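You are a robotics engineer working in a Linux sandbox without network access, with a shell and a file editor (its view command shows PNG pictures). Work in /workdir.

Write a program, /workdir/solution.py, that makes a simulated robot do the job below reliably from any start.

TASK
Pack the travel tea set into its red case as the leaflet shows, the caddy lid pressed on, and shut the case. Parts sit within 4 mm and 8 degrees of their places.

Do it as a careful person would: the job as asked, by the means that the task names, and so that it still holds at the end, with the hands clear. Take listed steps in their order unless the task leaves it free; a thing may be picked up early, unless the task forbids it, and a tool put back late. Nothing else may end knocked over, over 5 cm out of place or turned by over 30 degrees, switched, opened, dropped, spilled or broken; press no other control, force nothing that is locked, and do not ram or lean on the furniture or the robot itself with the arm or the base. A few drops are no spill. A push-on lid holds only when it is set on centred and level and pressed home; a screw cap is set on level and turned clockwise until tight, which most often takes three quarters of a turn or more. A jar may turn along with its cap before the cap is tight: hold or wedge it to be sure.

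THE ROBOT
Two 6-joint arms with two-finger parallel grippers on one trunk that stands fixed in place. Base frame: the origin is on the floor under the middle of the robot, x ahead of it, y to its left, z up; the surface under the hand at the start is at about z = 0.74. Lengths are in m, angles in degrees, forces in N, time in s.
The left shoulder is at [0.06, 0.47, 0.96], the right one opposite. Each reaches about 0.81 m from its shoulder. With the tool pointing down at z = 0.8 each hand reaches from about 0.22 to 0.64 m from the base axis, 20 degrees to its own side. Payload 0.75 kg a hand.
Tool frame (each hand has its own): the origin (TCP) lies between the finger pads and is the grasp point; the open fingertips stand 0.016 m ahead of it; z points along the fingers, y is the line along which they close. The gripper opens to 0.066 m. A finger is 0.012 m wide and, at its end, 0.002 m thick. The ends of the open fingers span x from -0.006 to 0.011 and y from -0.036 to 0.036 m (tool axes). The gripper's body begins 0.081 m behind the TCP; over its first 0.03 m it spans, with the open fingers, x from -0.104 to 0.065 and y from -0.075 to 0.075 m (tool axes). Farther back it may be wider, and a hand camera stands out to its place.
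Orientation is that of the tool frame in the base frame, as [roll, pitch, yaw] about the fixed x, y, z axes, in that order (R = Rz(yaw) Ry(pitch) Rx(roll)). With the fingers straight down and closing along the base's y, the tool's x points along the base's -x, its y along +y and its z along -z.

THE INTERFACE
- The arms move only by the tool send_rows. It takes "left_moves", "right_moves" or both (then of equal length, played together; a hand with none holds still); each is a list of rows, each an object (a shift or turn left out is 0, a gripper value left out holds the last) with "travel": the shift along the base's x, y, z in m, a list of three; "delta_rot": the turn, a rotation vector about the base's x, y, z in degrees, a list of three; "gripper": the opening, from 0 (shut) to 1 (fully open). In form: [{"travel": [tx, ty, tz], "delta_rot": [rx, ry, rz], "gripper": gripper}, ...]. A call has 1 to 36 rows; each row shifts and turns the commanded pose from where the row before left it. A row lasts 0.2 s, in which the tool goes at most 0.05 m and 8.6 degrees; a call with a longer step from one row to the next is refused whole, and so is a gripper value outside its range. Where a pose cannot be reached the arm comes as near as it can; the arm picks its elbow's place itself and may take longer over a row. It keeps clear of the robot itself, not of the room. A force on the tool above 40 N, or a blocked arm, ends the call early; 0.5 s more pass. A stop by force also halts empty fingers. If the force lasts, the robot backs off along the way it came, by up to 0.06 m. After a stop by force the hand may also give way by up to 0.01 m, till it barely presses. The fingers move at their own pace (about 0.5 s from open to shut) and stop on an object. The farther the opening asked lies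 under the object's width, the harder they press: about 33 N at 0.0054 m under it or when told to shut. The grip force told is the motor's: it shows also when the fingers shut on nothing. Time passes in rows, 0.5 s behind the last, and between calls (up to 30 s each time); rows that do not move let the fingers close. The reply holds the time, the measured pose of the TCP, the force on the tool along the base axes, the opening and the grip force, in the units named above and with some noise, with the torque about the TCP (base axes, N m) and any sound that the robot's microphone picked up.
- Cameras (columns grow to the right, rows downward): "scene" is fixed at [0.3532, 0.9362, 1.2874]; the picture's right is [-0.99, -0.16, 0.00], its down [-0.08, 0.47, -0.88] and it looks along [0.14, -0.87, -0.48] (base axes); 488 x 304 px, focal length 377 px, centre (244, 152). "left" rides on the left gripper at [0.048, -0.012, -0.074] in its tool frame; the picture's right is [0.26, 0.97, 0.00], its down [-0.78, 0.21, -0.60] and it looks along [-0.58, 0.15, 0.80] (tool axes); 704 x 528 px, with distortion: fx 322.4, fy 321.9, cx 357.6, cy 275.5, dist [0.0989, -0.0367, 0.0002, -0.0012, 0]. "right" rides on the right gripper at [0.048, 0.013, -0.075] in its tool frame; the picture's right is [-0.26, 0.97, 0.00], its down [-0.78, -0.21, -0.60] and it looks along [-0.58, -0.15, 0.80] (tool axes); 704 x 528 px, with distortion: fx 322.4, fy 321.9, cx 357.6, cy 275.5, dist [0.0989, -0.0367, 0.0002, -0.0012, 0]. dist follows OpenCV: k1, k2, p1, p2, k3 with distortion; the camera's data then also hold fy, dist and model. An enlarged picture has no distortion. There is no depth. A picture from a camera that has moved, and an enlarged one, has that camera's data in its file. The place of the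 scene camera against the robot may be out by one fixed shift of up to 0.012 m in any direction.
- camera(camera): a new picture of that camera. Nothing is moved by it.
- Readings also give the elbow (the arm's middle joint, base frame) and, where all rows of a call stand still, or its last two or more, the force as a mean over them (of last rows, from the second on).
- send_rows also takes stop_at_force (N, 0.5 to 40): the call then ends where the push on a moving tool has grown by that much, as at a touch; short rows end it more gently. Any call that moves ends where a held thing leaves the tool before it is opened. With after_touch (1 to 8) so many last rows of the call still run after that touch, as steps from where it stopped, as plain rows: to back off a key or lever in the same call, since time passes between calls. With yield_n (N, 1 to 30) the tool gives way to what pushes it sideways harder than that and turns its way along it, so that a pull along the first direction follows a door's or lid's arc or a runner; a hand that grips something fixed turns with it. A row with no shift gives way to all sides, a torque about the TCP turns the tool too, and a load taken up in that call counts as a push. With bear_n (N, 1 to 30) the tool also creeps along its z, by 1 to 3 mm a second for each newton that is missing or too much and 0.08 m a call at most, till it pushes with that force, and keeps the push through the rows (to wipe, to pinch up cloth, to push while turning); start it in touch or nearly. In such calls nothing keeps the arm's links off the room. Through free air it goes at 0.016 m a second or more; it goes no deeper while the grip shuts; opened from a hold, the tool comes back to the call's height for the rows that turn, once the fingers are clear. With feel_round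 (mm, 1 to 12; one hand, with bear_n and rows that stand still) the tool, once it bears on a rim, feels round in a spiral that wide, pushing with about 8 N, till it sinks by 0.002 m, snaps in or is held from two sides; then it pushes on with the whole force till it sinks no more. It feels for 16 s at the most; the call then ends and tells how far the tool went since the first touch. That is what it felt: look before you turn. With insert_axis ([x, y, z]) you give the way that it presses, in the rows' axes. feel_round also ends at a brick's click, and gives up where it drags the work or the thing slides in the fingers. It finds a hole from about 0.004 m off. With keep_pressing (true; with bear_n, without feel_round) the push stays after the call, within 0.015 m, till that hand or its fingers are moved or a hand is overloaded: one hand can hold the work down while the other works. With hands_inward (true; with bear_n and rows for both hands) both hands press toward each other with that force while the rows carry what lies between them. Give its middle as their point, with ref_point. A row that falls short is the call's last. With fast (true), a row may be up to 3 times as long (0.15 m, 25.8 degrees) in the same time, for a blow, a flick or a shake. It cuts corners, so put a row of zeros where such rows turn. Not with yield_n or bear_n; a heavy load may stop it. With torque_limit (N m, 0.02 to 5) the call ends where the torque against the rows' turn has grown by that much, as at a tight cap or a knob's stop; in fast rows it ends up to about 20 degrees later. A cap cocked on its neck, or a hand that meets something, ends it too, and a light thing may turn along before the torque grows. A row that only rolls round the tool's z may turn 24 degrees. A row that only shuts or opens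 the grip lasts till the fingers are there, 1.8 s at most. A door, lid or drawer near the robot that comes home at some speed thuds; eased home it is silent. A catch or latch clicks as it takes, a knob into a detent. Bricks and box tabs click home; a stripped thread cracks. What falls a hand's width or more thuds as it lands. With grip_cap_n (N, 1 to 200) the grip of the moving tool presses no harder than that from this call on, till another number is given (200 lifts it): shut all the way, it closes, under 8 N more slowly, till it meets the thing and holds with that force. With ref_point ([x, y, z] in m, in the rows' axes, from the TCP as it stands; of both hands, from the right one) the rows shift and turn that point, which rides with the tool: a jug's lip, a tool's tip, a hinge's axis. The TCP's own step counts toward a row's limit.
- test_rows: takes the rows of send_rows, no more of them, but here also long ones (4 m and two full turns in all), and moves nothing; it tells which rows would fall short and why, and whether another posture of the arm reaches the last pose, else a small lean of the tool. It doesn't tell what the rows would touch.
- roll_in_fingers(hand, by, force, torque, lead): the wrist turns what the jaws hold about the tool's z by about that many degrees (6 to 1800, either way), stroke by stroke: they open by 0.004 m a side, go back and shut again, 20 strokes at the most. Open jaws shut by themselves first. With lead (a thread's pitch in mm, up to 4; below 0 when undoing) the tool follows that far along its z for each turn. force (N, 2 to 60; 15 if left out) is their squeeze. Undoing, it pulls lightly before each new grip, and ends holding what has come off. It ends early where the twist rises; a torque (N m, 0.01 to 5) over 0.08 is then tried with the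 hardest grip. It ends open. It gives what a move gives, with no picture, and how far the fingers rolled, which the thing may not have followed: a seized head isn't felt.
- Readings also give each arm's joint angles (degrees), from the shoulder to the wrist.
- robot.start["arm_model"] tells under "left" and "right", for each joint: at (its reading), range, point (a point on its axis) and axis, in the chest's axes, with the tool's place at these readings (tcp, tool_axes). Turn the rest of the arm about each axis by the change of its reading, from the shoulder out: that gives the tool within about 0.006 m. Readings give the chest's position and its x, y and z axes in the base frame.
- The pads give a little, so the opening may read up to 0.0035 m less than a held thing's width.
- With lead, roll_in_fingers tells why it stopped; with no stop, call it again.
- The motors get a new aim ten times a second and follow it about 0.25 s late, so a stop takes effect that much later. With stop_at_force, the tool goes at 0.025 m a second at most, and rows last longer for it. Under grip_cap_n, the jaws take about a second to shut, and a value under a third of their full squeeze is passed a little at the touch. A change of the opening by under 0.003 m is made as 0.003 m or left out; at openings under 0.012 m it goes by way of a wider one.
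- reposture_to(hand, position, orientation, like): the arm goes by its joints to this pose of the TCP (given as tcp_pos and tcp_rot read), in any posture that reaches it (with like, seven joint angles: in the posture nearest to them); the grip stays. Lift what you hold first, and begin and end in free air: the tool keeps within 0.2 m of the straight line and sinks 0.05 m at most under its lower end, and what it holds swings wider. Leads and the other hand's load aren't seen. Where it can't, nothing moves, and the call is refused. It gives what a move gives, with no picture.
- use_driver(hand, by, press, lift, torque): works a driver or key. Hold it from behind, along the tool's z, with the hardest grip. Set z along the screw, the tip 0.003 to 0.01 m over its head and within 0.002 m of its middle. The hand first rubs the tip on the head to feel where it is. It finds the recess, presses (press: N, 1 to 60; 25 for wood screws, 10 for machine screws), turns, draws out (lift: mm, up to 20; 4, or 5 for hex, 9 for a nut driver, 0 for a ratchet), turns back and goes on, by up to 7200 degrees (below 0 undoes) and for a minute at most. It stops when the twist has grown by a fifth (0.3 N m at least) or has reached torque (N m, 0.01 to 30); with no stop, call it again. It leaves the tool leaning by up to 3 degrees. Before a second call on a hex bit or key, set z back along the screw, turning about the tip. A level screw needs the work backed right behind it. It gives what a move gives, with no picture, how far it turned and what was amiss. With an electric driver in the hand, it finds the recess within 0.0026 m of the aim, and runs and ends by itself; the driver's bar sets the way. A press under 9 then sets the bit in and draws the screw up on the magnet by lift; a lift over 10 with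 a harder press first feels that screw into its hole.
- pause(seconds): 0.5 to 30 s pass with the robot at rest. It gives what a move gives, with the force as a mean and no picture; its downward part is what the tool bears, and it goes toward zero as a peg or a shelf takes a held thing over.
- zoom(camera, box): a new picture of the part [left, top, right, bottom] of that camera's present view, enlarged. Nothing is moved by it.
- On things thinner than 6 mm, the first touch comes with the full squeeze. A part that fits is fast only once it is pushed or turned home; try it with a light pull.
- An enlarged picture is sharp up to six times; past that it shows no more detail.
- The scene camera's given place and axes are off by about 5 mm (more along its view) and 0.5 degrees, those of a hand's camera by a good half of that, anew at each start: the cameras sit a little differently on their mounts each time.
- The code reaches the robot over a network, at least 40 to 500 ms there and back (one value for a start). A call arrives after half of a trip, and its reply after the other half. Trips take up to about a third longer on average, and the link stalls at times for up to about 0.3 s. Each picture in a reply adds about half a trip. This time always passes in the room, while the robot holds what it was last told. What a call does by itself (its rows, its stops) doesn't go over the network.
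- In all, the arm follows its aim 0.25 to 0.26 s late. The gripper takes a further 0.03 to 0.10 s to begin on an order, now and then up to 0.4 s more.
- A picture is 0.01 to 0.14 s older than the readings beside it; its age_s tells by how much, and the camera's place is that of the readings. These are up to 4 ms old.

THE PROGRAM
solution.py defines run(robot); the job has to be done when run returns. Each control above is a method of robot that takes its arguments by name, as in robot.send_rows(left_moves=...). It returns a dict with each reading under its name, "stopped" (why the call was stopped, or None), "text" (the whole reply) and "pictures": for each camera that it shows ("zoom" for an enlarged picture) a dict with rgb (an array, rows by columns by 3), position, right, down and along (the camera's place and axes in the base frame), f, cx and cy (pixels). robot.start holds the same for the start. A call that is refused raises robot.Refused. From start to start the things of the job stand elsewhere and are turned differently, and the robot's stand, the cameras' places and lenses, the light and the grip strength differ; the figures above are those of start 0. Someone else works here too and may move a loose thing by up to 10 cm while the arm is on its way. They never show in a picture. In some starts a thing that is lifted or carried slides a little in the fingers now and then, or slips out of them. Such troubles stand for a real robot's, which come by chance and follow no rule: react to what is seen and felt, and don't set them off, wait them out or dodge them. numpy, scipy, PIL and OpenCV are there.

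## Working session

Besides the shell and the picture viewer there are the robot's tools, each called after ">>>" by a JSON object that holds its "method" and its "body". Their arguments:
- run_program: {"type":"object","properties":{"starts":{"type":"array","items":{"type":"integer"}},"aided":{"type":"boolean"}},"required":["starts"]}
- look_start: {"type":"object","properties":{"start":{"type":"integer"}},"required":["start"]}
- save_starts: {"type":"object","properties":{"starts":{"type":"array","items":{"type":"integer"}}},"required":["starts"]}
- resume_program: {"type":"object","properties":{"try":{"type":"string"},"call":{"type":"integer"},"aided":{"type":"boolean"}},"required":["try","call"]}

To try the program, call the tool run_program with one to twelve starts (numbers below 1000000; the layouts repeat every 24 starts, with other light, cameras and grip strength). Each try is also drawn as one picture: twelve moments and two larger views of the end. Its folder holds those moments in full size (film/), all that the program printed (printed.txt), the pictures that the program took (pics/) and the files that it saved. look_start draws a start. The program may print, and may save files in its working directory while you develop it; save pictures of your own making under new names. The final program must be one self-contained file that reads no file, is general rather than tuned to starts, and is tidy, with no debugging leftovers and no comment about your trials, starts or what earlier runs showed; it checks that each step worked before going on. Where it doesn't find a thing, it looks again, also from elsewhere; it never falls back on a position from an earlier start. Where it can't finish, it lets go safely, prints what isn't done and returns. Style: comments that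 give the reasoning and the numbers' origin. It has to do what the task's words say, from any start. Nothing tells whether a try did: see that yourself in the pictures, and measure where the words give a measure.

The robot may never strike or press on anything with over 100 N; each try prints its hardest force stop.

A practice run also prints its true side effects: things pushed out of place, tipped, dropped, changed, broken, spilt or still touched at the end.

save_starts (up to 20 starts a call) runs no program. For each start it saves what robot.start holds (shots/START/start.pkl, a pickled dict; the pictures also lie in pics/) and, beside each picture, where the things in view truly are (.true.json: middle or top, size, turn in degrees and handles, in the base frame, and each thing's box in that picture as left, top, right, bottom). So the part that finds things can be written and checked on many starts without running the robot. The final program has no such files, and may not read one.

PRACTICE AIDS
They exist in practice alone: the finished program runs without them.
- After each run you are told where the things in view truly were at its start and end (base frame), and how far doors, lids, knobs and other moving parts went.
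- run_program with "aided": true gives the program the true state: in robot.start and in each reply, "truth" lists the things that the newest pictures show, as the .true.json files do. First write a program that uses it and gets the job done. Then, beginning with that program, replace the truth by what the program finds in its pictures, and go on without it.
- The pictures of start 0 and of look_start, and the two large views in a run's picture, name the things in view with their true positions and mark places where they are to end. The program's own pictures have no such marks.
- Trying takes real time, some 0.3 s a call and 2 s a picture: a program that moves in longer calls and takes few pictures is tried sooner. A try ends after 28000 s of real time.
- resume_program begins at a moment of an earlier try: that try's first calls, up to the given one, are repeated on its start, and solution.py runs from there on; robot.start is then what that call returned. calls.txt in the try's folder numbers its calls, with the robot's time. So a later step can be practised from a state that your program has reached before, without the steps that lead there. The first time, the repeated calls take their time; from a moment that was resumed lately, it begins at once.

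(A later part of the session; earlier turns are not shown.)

```bash
cd /workdir && ls -la . src dev runs | head -120
```

```text
.:
total 84
drwxr-xr-x  8 agent agent  4096 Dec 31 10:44 .
drwxr-xr-x 22 root  root   4096 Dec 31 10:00 ..
drwxr-xr-x  2 agent agent  4096 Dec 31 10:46 dev
drwxr-xr-x  2 agent agent  4096 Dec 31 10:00 pics
drwxr-xr-x 14 agent agent  4096 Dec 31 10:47 runs
drwxr-xr-x 26 agent agent  4096 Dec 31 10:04 shots
-rw-r--r--  1 agent agent 46595 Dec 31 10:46 solution.py
drwxr-xr-x  2 agent agent  4096 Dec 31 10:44 src
drwxr-xr-x  3 agent agent  4096 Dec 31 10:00 start0

dev:
total 146752
drwxr-xr-x 2 agent agent     4096 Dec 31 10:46 .
drwxr-xr-x 8 agent agent     4096 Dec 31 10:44 ..
-rw-r--r-- 1 agent agent 36407159 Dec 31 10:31 P.pkl
-rw-r--r-- 1 agent agent 99571076 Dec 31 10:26 V.pkl
-rwxr-xr-x 1 agent agent      594 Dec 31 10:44 build.py
-rw-r--r-- 1 agent agent     1259 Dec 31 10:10 cam.py
-rw-r--r-- 1 agent agent     1657 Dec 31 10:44 devhead.py
-rw-r--r-- 1 agent agent     4558 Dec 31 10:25 fit0.py
-rw-r--r-- 1 agent agent     2020 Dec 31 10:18 kin0.py
-rw-r--r-- 1 agent agent    64556 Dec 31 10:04 lay0.png
-rw-r--r-- 1 agent agent    66074 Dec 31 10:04 lay1.png
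-rw-r--r-- 1 agent agent     1889 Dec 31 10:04 layouts.py
-rw-r--r-- 1 agent agent  2334822 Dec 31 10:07 leaf.png
-rw-r--r-- 1 agent agent    45601 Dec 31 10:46 lib.py
-rw-r--r-- 1 agent agent  1064140 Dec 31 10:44 m.png
-rw-r--r-- 1 agent agent  3043924 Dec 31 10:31 m2.png
-rw-r--r-- 1 agent agent      852 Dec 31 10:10 mont.py
-rw-r--r-- 1 agent agent  1911323 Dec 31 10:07 parts.png
-rw-r--r-- 1 agent agent      892 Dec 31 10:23 plot.py
-rw-r--r-- 1 agent agent  2819591 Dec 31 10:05 sc0.png
-rw-r--r-- 1 agent agent  2838487 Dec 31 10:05 sc1.png
-rw-r--r-- 1 agent agent      529 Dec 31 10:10 t1.py
-rw-r--r-- 1 agent agent     1042 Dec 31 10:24 t2.py
-rw-r--r-- 1 agent agent     2438 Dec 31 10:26 t3.py
-rw-r--r-- 1 agent agent      326 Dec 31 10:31 t4.py
-rw-r--r-- 1 agent agent     2427 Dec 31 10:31 t5.py
-rw-r--r-- 1 agent agent     3539 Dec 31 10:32 t6.py
-rw-r--r-- 1 agent agent     2118 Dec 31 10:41 t7.py
-rw-r--r-- 1 agent agent     1029 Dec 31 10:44 t8.py
-rw-r--r-- 1 agent agent      948 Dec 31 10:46 x1.py

runs:
total 56
drwxr-xr-x 14 agent agent 4096 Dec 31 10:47 .
drwxr-xr-x  8 agent agent 4096 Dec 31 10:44 ..
drwxr-xr-x  3 agent agent 4096 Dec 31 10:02 002_start1
drwxr-xr-x  4 agent agent 4096 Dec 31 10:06 004_start8
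drwxr-xr-x  4 agent agent 4096 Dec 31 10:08 005_start0
drwxr-xr-x  4 agent agent 4096 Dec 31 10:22 006_start3
drwxr-xr-x  4 agent agent 4096 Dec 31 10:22 006_start4
drwxr-xr-x  4 agent agent 4096 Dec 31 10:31 007_start3
drwxr-xr-x  4 agent agent 4096 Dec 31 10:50 008_start0
drwxr-xr-x  4 agent agent 4096 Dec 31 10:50 008_start14
drwxr-xr-x  4 agent agent 4096 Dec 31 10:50 008_start15
drwxr-xr-x  4 agent agent 4096 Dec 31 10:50 008_start16
drwxr-xr-x  4 agent agent 4096 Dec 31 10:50 008_start17
drwxr-xr-x  4 agent agent 4096 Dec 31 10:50 008_start5

src:
total 60
drwxr-xr-x 2 agent agent  4096 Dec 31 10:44 .
drwxr-xr-x 8 agent agent  4096 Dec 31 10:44 ..
-rw-r--r-- 1 agent agent  6236 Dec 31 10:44 10_geometry.py
-rw-r--r-- 1 agent agent  2281 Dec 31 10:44 20_things.py
-rw-r--r-- 1 agent agent 11015 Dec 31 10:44 30_arm.py
-rw-r--r-- 1 agent agent 10262 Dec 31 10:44 40_vision.py
-rw-r--r-- 1 agent agent 14150 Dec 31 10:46 60_scene.py
```

```bash
cd /workdir && cat src/10_geometry.py src/20_things.py src/30_arm.py
```

```text
"""Packs the travel tea set into its case in the leaflet's order and shuts the case.

The arms' readings are several degrees off, while the seats leave about 1 mm of
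play. So each arm first calibrates itself on the case's foam, whose cut-outs make
a good target. Parts are found by their colour and their rims, and each is seen
again just before it is gripped, in the fingers above its seat, and once released.

Lengths are in m and angles in radians. A pose is a 4 x 4 matrix in the base frame.
"""
import itertools

import cv2
import numpy as np
from scipy.optimize import least_squares
from scipy.spatial.transform import Rotation

MM = 0.001
DEG = np.pi / 180
TABLE = 0.74
UP = np.array([0.0, 0.0, 1.0])


class Trouble(Exception):
    """A step did not work; the caller looks again and decides how to go on."""


# ---------------------------------------------------------------- poses

def turn(axis, angle):
    """Rotation matrices about the axis 'x', 'y' or 'z', for one angle or many."""
    angle = np.asarray(angle, float)
    k = 'xyz'.index(axis)
    i, j = (k + 1) % 3, (k + 2) % 3
    matrix = np.zeros(angle.shape + (3, 3))
    matrix[..., k, k] = 1
    matrix[..., i, i] = matrix[..., j, j] = np.cos(angle)
    matrix[..., j, i] = np.sin(angle)
    matrix[..., i, j] = -np.sin(angle)
    return matrix


def frame(place=(0, 0, 0), rotation=np.eye(3)):
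    """Poses from places and rotation matrices."""
    place = np.asarray(place, float)
    pose = np.zeros(np.broadcast_shapes(place.shape[:-1], rotation.shape[:-2]) + (4, 4))
    pose[..., :3, :3], pose[..., :3, 3], pose[..., 3, 3] = rotation, place, 1
    return pose


def upright(place, yaw=0.0):
    return frame(place, turn('z', yaw))


def yaw_of(pose):
    return np.arctan2(pose[..., 1, 0], pose[..., 0, 0])


def tilt_of(pose):
    return np.arccos(np.clip(pose[2, 2], -1, 1))


def wrap(angle, period=2 * np.pi):
    return (angle + period / 2) % period - period / 2


def norm(vectors):
    return np.sqrt(np.sum(np.square(vectors), axis=-1))


def inverse(pose):
    back = np.swapaxes(pose[..., :3, :3], -1, -2)
    return frame(-(back @ pose[..., :3, 3:])[..., 0], back)


def carry(pose, points):
    """Points (n x 3) given in a pose's frame, in the frame that the pose is given in."""
    return points @ np.swapaxes(pose[..., :3, :3], -1, -2) + pose[..., None, :3, 3]


def shifted(pose, by):
    return frame(by) @ pose


def small_move(six):
    """Poses from a shift and a rotation vector."""
    six = np.asarray(six, float)
    return frame(six[..., :3], Rotation.from_rotvec(six[..., 3:]).as_matrix())


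def as_six(pose):
    return np.concatenate([pose[..., :3, 3], Rotation.from_matrix(pose[..., :3, :3]).as_rotvec()], -1)


def grid(*axes):
    """Every combination of the given values, one to a row."""
    return np.stack(np.meshgrid(*axes, indexing='ij'), -1).reshape(-1, len(axes)).astype(float)


def span(half, step):
    """Values from -half to half, zero among them."""
    count = int(round(half / step))
    return np.arange(-count, count + 1) * step


# ---------------------------------------------------------------- solids

class Solid:
    """A box, or a cylinder about its z axis, given by its middle's pose and half sizes."""

    def __init__(self, pose, half, is_round=False):
        self.pose, self.half, self.is_round = pose, np.asarray(half, float), is_round

    @classmethod
    def between(cls, pose, low, high, is_round=False):
        low, high = np.array(low, float), np.array(high, float)
        return cls(pose @ frame((low + high) / 2), (high - low) / 2, is_round)

    def local(self, points):
        return (points - self.pose[:3, 3]) @ self.pose[:3, :3]

    def distance(self, points):
        """Distance to the surface, below zero inside."""
        inner = np.abs(self.local(points))
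        if self.is_round:
            over = [np.hypot(inner[..., 0], inner[..., 1]) - self.half[0], inner[..., 2] - self.half[2]]
        else:
            over = [inner[..., k] - self.half[k] for k in range(3)]
        return np.sqrt(sum(np.maximum(o, 0) ** 2 for o in over)) + np.minimum(np.maximum.reduce(over), 0)

    def corners(self):
        if not self.is_round:
            return carry(self.pose, grid((-1, 1), (-1, 1), (-1, 1)) * self.half)
        angle, side = grid(np.arange(16) * np.pi / 8, (-1, 1)).T
        return carry(self.pose, np.c_[np.cos(angle), np.sin(angle), side] * self.half)

    def hides(self, eye, points):
        """Whether the solid's box stands between the eye and each point."""
        start = self.local(eye)
        way = self.local(points) - start + 1e-9
        first, second = (-self.half - start) / way, (self.half - start) / way
        enter, leave = np.minimum(first, second).max(-1), np.maximum(first, second).min(-1)
        return (enter < leave) & (enter < 1) & (leave > 0)


# An outline is an array of edge samples: n x (point, direction along the edge, facing) x 3.
# An edge is only looked for from the side that it faces.

def circle(radius, z, at=(0, 0), flank=False, count=48):
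    """A level circle: a rim seen from above, or (flank) a line round a wall."""
    angle = np.arange(count) * 2 * np.pi / count
    out = np.c_[np.cos(angle), np.sin(angle), 0 * angle]
    facing = out - 0.15 * UP if flank else np.tile(UP, (count, 1))
    return np.stack([radius * out + [*at, z], np.cross(UP, out), facing], 1)


def line(start, end, step=4 * MM, facing=UP):
    start, end = np.array(start, float), np.array(end, float)
    count = max(int(norm(end - start) / step), 3)
    points = start + (np.arange(count)[:, None] + 0.5) / count * (end - start)
    along = (end - start) / norm(end - start)
    return np.stack([points, np.tile(along, (count, 1)), np.tile(facing, (count, 1))], 1)


def rectangle(at, half, z, step, trim):
    """A level rectangle, run anticlockwise like a circle, without its corners."""
    signs = np.array([(-1, -1), (1, -1), (1, 1), (-1, 1), (-1, -1)])
    corners = np.c_[np.array(at) + signs * half, np.full(5, z)]
    sides = []
    for start, end in zip(corners, corners[1:]):
        cut = trim * (end - start) / norm(end - start)
        sides.append(line(start + cut, end - cut, step))
    return np.concatenate(sides)


# ---------------------------------------------------------------- the tea set
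# All sizes were measured in enlarged pictures. The case's frame lies in the middle of the
# foam's top, x to the right as the leaflet draws it and y toward the hinge.

FOAM_TOP = TABLE + 30 * MM
FOAM_HALF = np.array([150, 105]) * MM
CASE_HALF = np.array([158, 113]) * MM
HINGE = np.array([0, 114, 2]) * MM
LID_DEPTH = 82 * MM
LID_OPEN = 102 * DEG
HANDLE = np.array([0, -253, 27]) * MM       # the middle of its bar, from the hinge, lid shut

# Round holes as x, y, radius, depth; slots as x, y, half length, half width, depth.
HOLES = {name: np.array(size) * MM for name, size in {
    'teapot': (-98, 57.7, 28.25, 15), 'jug': (-6, 57.7, 27.5, 18), 'caddy': (84, 57.7, 25.7, 20),
    'cup 1': (-108, -64.5, 24, 16), 'cup 2': (-36, -64.5, 24, 16),
    'cup 3': (36, -64.5, 24, 16), 'cup 4': (108, -64.5, 24, 16)}.items()}
SLOTS = {name: np.array(size) * MM for name, size in {
    'tongs': (-58, -4.4, 71.1, 9.05, 6), 'scoop': (90, -4.4, 43.6, 15.05, 6)}.items()}


def foam_outline():
    """The foam's edges, each run so that the bright foam lies to its right."""
    border = rectangle((0, 0), FOAM_HALF, 0, 12 * MM, 12 * MM)
    border[:, 1] *= -1
    return np.concatenate([circle(hole[2], 0, hole[:2], count=32) for hole in HOLES.values()]
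                          + [rectangle(slot[:2], slot[2:4], 0, 6 * MM, 2 * MM) for slot in SLOTS.values()]
                          + [border])


FOAM_OUTLINE = foam_outline()


def lid_pose(case, angle):
    return case @ frame(HINGE, turn('x', -angle))


def case_solids(case, angle=LID_OPEN):
    """The tray, then the hollow lid: four walls, its padded top and the handle."""
    x, y, wall, pad = CASE_HALF[0], -2 * CASE_HALF[1] - MM, 8 * MM, 58 * MM
    pieces = [((-x, y, 0), (wall - x, 0, LID_DEPTH)), ((x - wall, y, 0), (x, 0, LID_DEPTH)),
              ((-x, y, 0), (x, y + wall, LID_DEPTH)), ((-x, -wall, 0), (x, 0, LID_DEPTH)),
              ((-x, y, pad), (x, 0, LID_DEPTH)),
              (HANDLE - np.array([46, 5, 5]) * MM, HANDLE + np.array([46, 27, 5]) * MM)]
    tray = Solid.between(case, (*-CASE_HALF, TABLE - FOAM_TOP), (*CASE_HALF, HINGE[2]))
    return [tray] + [Solid.between(lid_pose(case, angle), *piece) for piece in pieces]


# ---------------------------------------------------------------- the arms
# Link lengths follow from arm_model. The six angles here are: the waist's heading, the upper
# arm's pitch below level, the elbow's bend, the forearm's roll, the wrist's bend and its roll.

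UPPER_ARM, FOREARM, WRIST_TO_TCP = 0.3058, 0.3000, 0.1997
FOOT_TO_SHOULDER = 0.127
TOOL_IN_WRIST = np.array([[0.0, 0, 1], [0, 1, 0], [-1, 0, 0]])
DOWN = np.diag([-1.0, 1, -1])
TIP = 16 * MM                               # the fingertips stand this far ahead of the TCP
FULL_OPEN = 66 * MM

# The joints' ranges in those angles, less some room for corrections. The elbow and the wrist
# also stay off straight, where a small move of the tool needs a large one of the joints.
JOINT_LOW = np.array([-150, -150, 18, -120, 16, -168]) * DEG
JOINT_HIGH = np.array([150, -9.7, 150, 120, 122, 168]) * DEG
# Friction keeps each joint this far behind its command, whichever way it last moved.
FRICTION_LAG = np.array([0.11, 0.74, 0.37, 0.17, 0.19, 0.19]) * DEG
# At rest the command leads the joints by this much to carry the arm's weight.
SAG = np.array([0, -0.7, -0.45, 0, 0.2, 0]) * DEG

# What calibration finds for an arm, with the spread expected of it: the joints' zeros,
# the shift and tilt of the arm's foot, the shift and turn of the camera on its mount.
ERROR_SPREAD = np.r_[np.array([1.5, 0.7, 0.7, 3, 2, 3]) * DEG,
                     1.5 * MM, 1.5 * MM, 0.5 * MM, 0.4 * DEG, 0.4 * DEG, 0.01 * DEG,
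                     [3.5 * MM] * 3, [0.3 * DEG] * 3]


def tool_rotation(heading, tilt=0.0, lean=0.0):
    """Fingers down, then swung toward the heading by tilt (about their closing line)."""
    return turn('z', heading) @ turn('y', -np.asarray(tilt)) @ turn('x', lean) @ DOWN


def finger_corners(opening, side, levels):
    """Corners of one finger's cross-sections, at the given distances behind its tip."""
    levels = np.asarray(levels) * MM
    steps = np.array([0, 58, 68, 74, 90]) * MM

    def taper(*values):
        return np.interp(levels, steps, values) * MM

    xs = taper(-3.5, -26, -26, -20, -20), taper(8.5, 31, 31, 20, 20)
    ys = taper(0, 2, 2, 2, 2), taper(2.5, 25, 26, 26, 26)
    return np.concatenate([np.c_[x, side * (opening / 2 + y), TIP - levels] for x in xs for y in ys])


def hand_balls(opening):
    """The hand as balls (x, y, z, radius) in the tool's frame, measured in side views."""
    balls = []
    for side in (-1, 1):
        corners = finger_corners(opening, side, (0, 9, 19, 30, 43, 58, 72)).reshape(4, -1, 3)
        points = np.concatenate([*corners, (corners[1] + corners[3]) / 2])
        balls.append(np.c_[points, np.zeros(len(points))])
    rail = grid((-16, 12), span(63, 21), (-87,), (18,))
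    housing = grid((-90, -66, -42), (-7, 7), (-118,), (22,))
    others = np.array([(55, 13, -84, 14), (55, -13, -84, 14), (36, 0, -88, 16),
                       (-6, 0, -125, 34), (0, 0, -157, 34), (0, 0, -195, 30)])
    return np.concatenate(balls + [rail * MM, housing * MM, others * MM])


class Arm:
    """One arm: its calibrated geometry, and moves that allow for the joints' friction."""

    def __init__(self, robot, side):
        self.robot, self.side = robot, side
        self.outward = 1 if side == 'left' else -1
        start = robot.start
        self.shoulder = np.add(start['arm_model'][side]['point'][1], start['chest position'])
        self.errors = np.zeros(len(ERROR_SPREAD))
        self.read(start)
        picture = start['pictures'][side]
        axes = Rotation.from_matrix(np.c_[picture['right'], picture['down'], picture['along']]).as_matrix()
        self.mount = inverse(self.tool) @ frame(picture['position'], axes)
        self.lens = Lens(picture)
        self.aim = self.joints + SAG        # the commanded pose, as joint angles
        self.lag = np.zeros(6)              # how much of FRICTION_LAG is taken up, with its sign
        self.held = None                    # the part in the fingers ...
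        self.hold = None                    # ... and its pose in the tool's frame

    # -- geometry; errors = 0 gives the poses that the robot reads and is commanded in

    def root(self, errors):
        foot = frame(self.shoulder - FOOT_TO_SHOULDER * UP)
        return foot @ small_move(errors[6:12]) @ frame(FOOT_TO_SHOULDER * UP)

    def links(self, joints, errors):
        """Poses of the forearm, at the elbow, and of the tool."""
        q = np.moveaxis(joints + errors[:6], -1, 0)
        upper = turn('z', q[0]) @ turn('y', q[1])
        forearm = self.root(errors) @ frame(UPPER_ARM * upper[..., 0], upper @ turn('y', q[2]))
        wrist = turn('x', q[3]) @ turn('y', q[4]) @ turn('x', q[5]) @ TOOL_IN_WRIST
        return forearm, forearm @ frame([FOREARM, 0, 0] + WRIST_TO_TCP * wrist[..., 2], wrist)

    def joints_for(self, tool, errors=None):
        """Joint angles, elbow up, for tool poses. Out of reach, the elbow comes out straight."""
        errors = self.errors if errors is None else errors
        tool = inverse(self.root(errors)) @ tool
        x, y, z = np.moveaxis(tool[..., :3, 3] - WRIST_TO_TCP * tool[..., :3, 2], -1, 0)
        far = np.clip(np.sqrt(x * x + y * y + z * z), 0.05, UPPER_ARM + FOREARM - 1e-6)
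        waist = np.arctan2(y, x)
        pitch = -np.arctan2(z, np.hypot(x, y)) - np.arccos(
            (UPPER_ARM ** 2 + far ** 2 - FOREARM ** 2) / (2 * UPPER_ARM * far))
        elbow = np.arccos((far ** 2 - UPPER_ARM ** 2 - FOREARM ** 2) / (2 * UPPER_ARM * FOREARM))
        w = turn('y', -pitch - elbow) @ turn('z', -waist) @ tool[..., :3, :3] @ TOOL_IN_WRIST.T
        return np.stack([waist, pitch, elbow, np.arctan2(w[..., 1, 0], -w[..., 2, 0]),
                         np.arccos(np.clip(w[..., 0, 0], -1, 1)),
                         np.arctan2(w[..., 0, 1], w[..., 0, 2])], -1) - errors[:6]

    def leeway(self, tools):
        """How far the tightest joint stays from its limit; below zero a pose is out of reach."""
        joints = self.joints_for(tools)
        return np.minimum(joints - JOINT_LOW, JOINT_HIGH - joints).min(-1)

    def eye_at(self, joints, errors):
        """The camera's pose: x to the picture's right, y down, z along the view."""
        mount = frame(errors[12:15]) @ self.mount @ small_move(np.r_[0, 0, 0, errors[15:18]])
        return self.links(joints, errors)[1] @ mount

    @property
    def tool(self):
        return self.links(self.joints, self.errors)[1]

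    @property
    def eye(self):
        return self.eye_at(self.joints, self.errors)

    def clearance(self, tools, solids, opening, load=None):
        """For each tool pose, the least gap from hand, forearm and load (points) to the solids."""
        balls = hand_balls(opening)
        if load is not None:
            balls = np.r_[balls, np.c_[load, np.zeros(len(load))]]
        along = grid(np.linspace(0, FOREARM, 11), (0,), (0,))
        forearm = self.links(self.joints_for(tools), self.errors)[0]
        points = np.concatenate([carry(tools, balls[:, :3]), carry(forearm, along)], 1)
        radii = np.r_[balls[:, 3], np.full(len(along), 28 * MM)]
        gaps = np.full(points.shape[:2], 0.05)      # more room than this is of no interest
        sizes = np.broadcast_to(radii, gaps.shape)
        for solid in solids:
            corners = solid.corners()
            near = points[..., 2] - radii < corners[:, 2].max() + 0.05
            near &= (norm(tools[:, :2, 3] - solid.pose[:2, 3]) < norm(solid.half) + 0.22)[:, None] | (
                corners[:, 2].max() > TABLE + 0.1)
            gaps[near] = np.minimum(gaps[near], solid.distance(points[near]) - sizes[near])
        # Only fingers and load may come down to the table.
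        body = radii > 0
        return np.minimum(gaps.min(1), (points[:, body, 2] - radii[body]).min(1) - TABLE)

    # -- motion

    def read(self, reply):
        rotation = Rotation.from_euler('xyz', reply[self.side + '_tcp_rot'], degrees=True).as_matrix()
        self.joints = self.joints_for(frame(reply[self.side + '_tcp_pos'], rotation), 0 * self.errors)
        self.opening = reply[self.side + '_opening']
        self.force = np.array(reply[self.side + '_force'])

    def send(self, aims, opening=None, pace=1.0, **options):
        """Commands the joint angles in turn. Returns why the robot stopped early, or None."""
        poses = self.links(np.array([self.aim, *aims]), 0 * self.errors)[1]
        rows = []
        for before, after in zip(poses, poses[1:]):
            travel = after[:3, 3] - before[:3, 3]
            swing = Rotation.from_matrix(after[:3, :3] @ before[:3, :3].T).as_rotvec(degrees=True)
            count = int(max(norm(travel) / 0.049, norm(swing) / 8.5) / pace) + 1   # a row's limits
            rows += [{'travel': (travel / count).tolist(), 'delta_rot': (swing / count).tolist()}
                     for _ in range(count)]
        if opening is not None:
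            rows[0]['gripper'] = float(np.clip(opening / FULL_OPEN, 0, 1))
        lead = self.aim - self.joints
        for first in range(0, len(rows), 36):
            reply = self.robot.send_rows(**{self.side + '_moves': rows[first:first + 36]}, **options)
            self.read(reply)
            if reply['stopped']:            # the robot then takes the measured pose as its command
                self.aim, self.lag = self.joints.copy(), np.clip(-SAG, -FRICTION_LAG, FRICTION_LAG)
                return reply['stopped']
        self.aim = np.array(aims[-1])
        self.lag = np.clip(self.lag + self.aim - self.joints - lead, -FRICTION_LAG, FRICTION_LAG)
        return None

    def follow(self, tools, opening=None, pace=1.0, **options):
        """Goes through the tool poses, each joint commanded ahead by its friction's lag."""
        sag = self.aim - self.joints - self.lag
        start, last, lag, aims = self.joints, self.joints, self.lag, []
        for joints in self.joints_for(np.reshape(tools, (-1, 4, 4))):
            # A joint that has next to no way to go is left as it sticks.
            share = np.clip(np.abs(joints - last) / (0.04 * DEG) - 0.5, 0, 1)
            lag = lag + share * (np.sign(joints - last) * FRICTION_LAG - lag)
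            aims.append(joints + sag + lag)
            last = joints
        stopped = self.send(aims, opening, pace, **options)
        if stopped:
            raise Trouble(f'the {self.side} arm {stopped}')
        self.lag = np.where(np.abs(self.joints - start) > 0.5 * DEG, lag, self.lag)

    def miss(self, tool, point):
        """How far a point of the tool's frame lies from where that tool pose would put it."""
        return (carry(self.tool, np.array([point])) - carry(tool, np.array([point])))[0]

    def settle(self, tool, point=(0, 0, TIP), across=0.5 * MM, height=1.0 * MM, tries=5):
        """Corrects, by the readings, until the point is that near to its place."""
        for _ in range(tries):
            miss = self.miss(tool, point)
            if norm(miss[:2]) < across and abs(miss[2]) < height:
                return
            self.follow(tool)
```

```bash
cd /workdir && cat src/40_vision.py
```

```text
# ---------------------------------------------------------------- pictures

class Lens:
    def __init__(self, picture):
        self.focal = np.array([picture['f'], picture.get('fy', picture['f'])])
        self.centre = np.array([picture['cx'], picture['cy']]) - 0.5     # from pixel edges to indices
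        self.distortion = np.array(picture.get('dist', np.zeros(5)), float)
        self.shape = picture['rgb'].shape[:2]

    def pixels(self, points):
        """Where points in the camera's frame appear."""
        depth = np.maximum(points[..., 2], 2 * MM)
        x, y = points[..., 0] / depth, points[..., 1] / depth
        k1, k2, p1, p2, k3 = self.distortion
        r2 = np.minimum(x * x + y * y, 2.2)     # the formula only holds up to the picture's corners
        gain = 1 + r2 * (k1 + r2 * (k2 + r2 * k3))
        near_x, near_y = np.clip(x, -1.5, 1.5), np.clip(y, -1.5, 1.5)
        return np.stack([x * gain + 2 * p1 * near_x * near_y + p2 * (r2 + 2 * near_x ** 2),
                         y * gain + 2 * p2 * near_x * near_y + p1 * (r2 + 2 * near_y ** 2)],
                        -1) * self.focal + self.centre

    def free_of(self, bodies):
        """A mask of the pixels that none of these convex bodies (their corners) covers."""
        mask = np.ones(self.shape, np.uint8)
        for corners in bodies:
            ahead, behind = corners[corners[:, 2] >= 5 * MM], corners[corners[:, 2] < 5 * MM]
            if len(ahead) == 0:
                continue
            # What lies behind the camera is cut off.
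            share = (ahead[:, None, 2:] - 5 * MM) / (ahead[:, None, 2:] - behind[:, 2:])
            cuts = (ahead[:, None] + share * (behind - ahead[:, None])).reshape(-1, 3)
            hull = cv2.convexHull(np.round(self.pixels(np.r_[ahead, cuts])).astype(np.int32))
            cv2.fillConvexPoly(mask, hull, 0)
        return cv2.erode(mask, np.ones((7, 7), np.uint8), borderValue=0)


def sample(image, pixels):
    """The image's values at the pixels; zero outside it."""
    flat = pixels.reshape(-1, 2).astype(np.float32)
    padded = np.resize(flat, (-(-len(flat) // 1000), 1000, 2))      # remap takes a map of limited sides
    values = cv2.remap(image, padded, None, cv2.INTER_LINEAR)
    return values.reshape(-1, *image.shape[2:])[:len(flat)].reshape(pixels.shape[:-1] + image.shape[2:])


def finger_bodies(arm):
    """The two fingers' corners in the frame of the hand's camera."""
    to_eye = inverse(arm.eye) @ arm.tool
    return [carry(to_eye, finger_corners(arm.opening, side, (-1, 58, 68, 74))) for side in (-1, 1)]


class View:
    """A new picture from a hand's camera, with the calibrated pose that it was taken from."""

    def __init__(self, arm):
        rgb = arm.robot.camera(camera=arm.side)['pictures'][arm.side]['rgb']
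        self.arm, self.lens, self.joints = arm, arm.lens, arm.joints
        self.eye, self.tool = arm.eye, arm.tool
        self.fingers = finger_bodies(arm)
        self.free = self.lens.free_of(self.fingers)
        # In logarithms, edges and colours are the same in light and in shade. The 12 grey
        # levels keep the grain of dark places down.
        self.image = np.log(cv2.GaussianBlur(np.asarray(rgb, np.float32), (0, 0), 0.9) + 12)

    def pixels(self, points):
        return self.lens.pixels((points - self.eye[:3, 3]) @ self.eye[:3, :3])

    def mask(self, solids):
        """From now on, leaves out what these solids and the fingers cover."""
        to_eye = inverse(self.eye)
        self.free = self.lens.free_of(self.fingers + [carry(to_eye, solid.corners()) for solid in solids])
        return self

    def trace(self, outline, pose):
        """An outline's pixels, the unit normals there, and which of its samples can be seen."""
        back = np.swapaxes(pose[..., :3, :3], -1, -2)
        points = carry(pose, outline[:, 0])
        pixels = self.pixels(points)
        along = self.pixels(points + 1e-4 * outline[:, 1] @ back) - pixels
        normals = along[..., ::-1] * [-1, 1] / (norm(along)[..., None] + 1e-12)
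        faces = np.sum((self.eye[:3, 3] - points) * (outline[:, 2] @ back), -1) > 0
        return pixels, normals, faces & (sample(self.free, pixels) > 0)

    def step(self, pixels, normals, width, signed):
        """How much the picture changes across each pixel; signed: how much brighter it gets."""
        change = sample(self.image, pixels + width * normals) - sample(self.image, pixels - width * normals)
        return change[..., 1] if signed else norm(change) / np.sqrt(3)

    def edges_near(self, outline, pose, reach, signed):
        """Looks across the outline, up to reach pixels, for the strongest edge at each sample."""
        pixels, normals, seen = self.trace(outline, pose)
        offsets = span(reach + 0.5, 0.5)
        probes = pixels[:, None] + offsets[:, None] * normals[:, None]
        steps = self.step(probes, normals[:, None], 1.0, signed) * sample(self.free, probes)
        best = np.argmax(steps * (1 - 0.4 * (offsets / offsets[-1]) ** 2), 1)
        inner = np.clip(best, 1, len(offsets) - 2)
        before, peak, after = (steps[np.arange(len(best)), inner + k] for k in (-1, 0, 1))
        offset = offsets[inner] + 0.25 * np.clip((before - after) / (before - 2 * peak + after - 1e-9), -2, 2)
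        found = seen & (best == inner) & (peak > 0.035)     # above the grain
        return pixels + offset[:, None] * normals, normals, found, seen


class Fit:
    """An outline laid on the edges in some views: its pose, and how many samples bear it out.

    spread tells how far the pose may be from the guess, along and about the guess's own axes.
    """

    def __init__(self, views, outline, guess, spread, reaches=(4, 3, 2), signed=False):
        six, spread = np.zeros(6), np.array(spread, float)
        for reach in reaches:
            edges = [view.edges_near(outline, guess @ small_move(six), reach, signed) for view in views]
            for _ in range(3):              # Gauss-Newton steps in which stray edges count for little
                poses = guess @ small_move(six + np.r_[np.zeros((1, 6)), 1e-5 * np.eye(6)])
                gaps = np.concatenate([
                    np.sum((view.pixels(carry(poses, outline[found, 0])) - at[found]) * normals[found], -1)
                    for view, (at, normals, found, _) in zip(views, edges)], 1)
                slopes = (gaps[1:] - gaps[0]) / 1e-5
                weighted = slopes / (1 + (gaps[0] / (0.25 * reach)) ** 2)
                six -= np.linalg.solve(weighted @ slopes.T + np.diag(spread ** -2),
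                                       weighted @ gaps[0] + six / spread ** 2)
        self.pose = guess @ small_move(six)
        self.seen = sum(int(edge[3].sum()) for edge in edges)
        self.hits = int(np.sum(np.abs(gaps[0]) < 0.9))
        self.share = self.hits / max(self.seen, 1)


def best_match(views, outline, poses, width, signed=False):
    """Of many poses, the one in which the outline lies on the most edges, give or take width pixels."""
    total, count = np.zeros(len(poses)), np.zeros(len(poses))
    for view in views:
        for first in range(0, len(poses), 1500):
            some = slice(first, first + 1500)
            pixels, normals, seen = view.trace(outline, poses[some])
            steps = view.step(pixels, normals, width, signed)
            total[some] += np.sum(seen * steps / (np.abs(steps) + 0.15), 1)
            count[some] += seen.sum(1)
    return poses[np.argmax(total / (count + 0.3 * len(outline)))]


class Chart:
    """A level patch of the room, onto which pictures are drawn as seen from straight above."""

    def __init__(self, low, high, cell):
        self.low, self.cell = np.array(low, float), cell
        xs, ys = (np.arange(low[k], high[k], cell) for k in (0, 1))
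        self.places = grid(xs, ys).reshape(len(xs), len(ys), 2)

    def draw(self, view, z):
        """The view's colours at height z, and where they could be seen."""
        pixels = view.pixels(np.dstack([self.places, np.full(self.places.shape[:2], z)])).astype(np.float32)
        return (cv2.remap(view.image, pixels, None, cv2.INTER_LINEAR, borderMode=cv2.BORDER_REPLICATE),
                cv2.remap(view.free, pixels, None, cv2.INTER_NEAREST).astype(np.float32))

    def at(self, layer, places):
        return sample(layer, ((places - self.low) / self.cell)[..., ::-1])


def correlate(layer, kernel):
    return cv2.filter2D(layer.astype(np.float32), -1, kernel.astype(np.float32), borderType=cv2.BORDER_CONSTANT)


# ---------------------------------------------------------------- finding the case

ANY_POSE = [0.03] * 3 + [8 * DEG] * 3       # a spread that covers an uncalibrated camera


def foam_pattern(places):
    """1 on the bright foam, -1 in its cut-outs and on the red rim, 0 beyond the case."""
    foam = np.all(np.abs(places) < FOAM_HALF, -1)
    for hole in HOLES.values():
        foam &= norm(places - hole[:2]) > hole[2]
    for slot in SLOTS.values():
        foam &= np.any(np.abs(places - slot[:2]) > slot[2:4], -1)
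    return (2.0 * foam - 1) * np.all(np.abs(places) < CASE_HALF, -1)


def search_case(view):
    """Looks for the foam all over a view. Returns its fit, or None."""
    chart = Chart((0.1, -0.6), (1.0, 0.6), 4 * MM)
    colours, seen = chart.draw(view, FOAM_TOP)
    around = cv2.GaussianBlur(colours[..., 1] * seen, (0, 0), 7) / (cv2.GaussianBlur(seen, (0, 0), 7) + 1e-3)
    contrast = np.tanh((colours[..., 1] - around) / 0.15) * seen
    side = span(0.196, chart.cell)
    offsets = grid(side, side).reshape(len(side), len(side), 2)
    guesses = []
    for yaw in np.arange(0, 360, 5) * DEG:
        score = correlate(contrast, foam_pattern(offsets @ turn('z', yaw)[:2, :2]))
        guesses.append((score.max(), yaw, *chart.places.reshape(-1, 2)[score.argmax()]))
    fits = [Fit([view], FOAM_OUTLINE, upright((x, y, FOAM_TOP), yaw), ANY_POSE,
                (widest, widest, 10, 8, 5, 3, 3), signed=True)
            for _, yaw, x, y in sorted(guesses, reverse=True)[:5] for widest in (10, 20)]
    best = max(fits, key=lambda fit: fit.hits)
    # Turned end for end, the outline still finds the border, but no more than a third of its edges.
    return best if best.hits > 170 and best.share > 0.5 else None
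```

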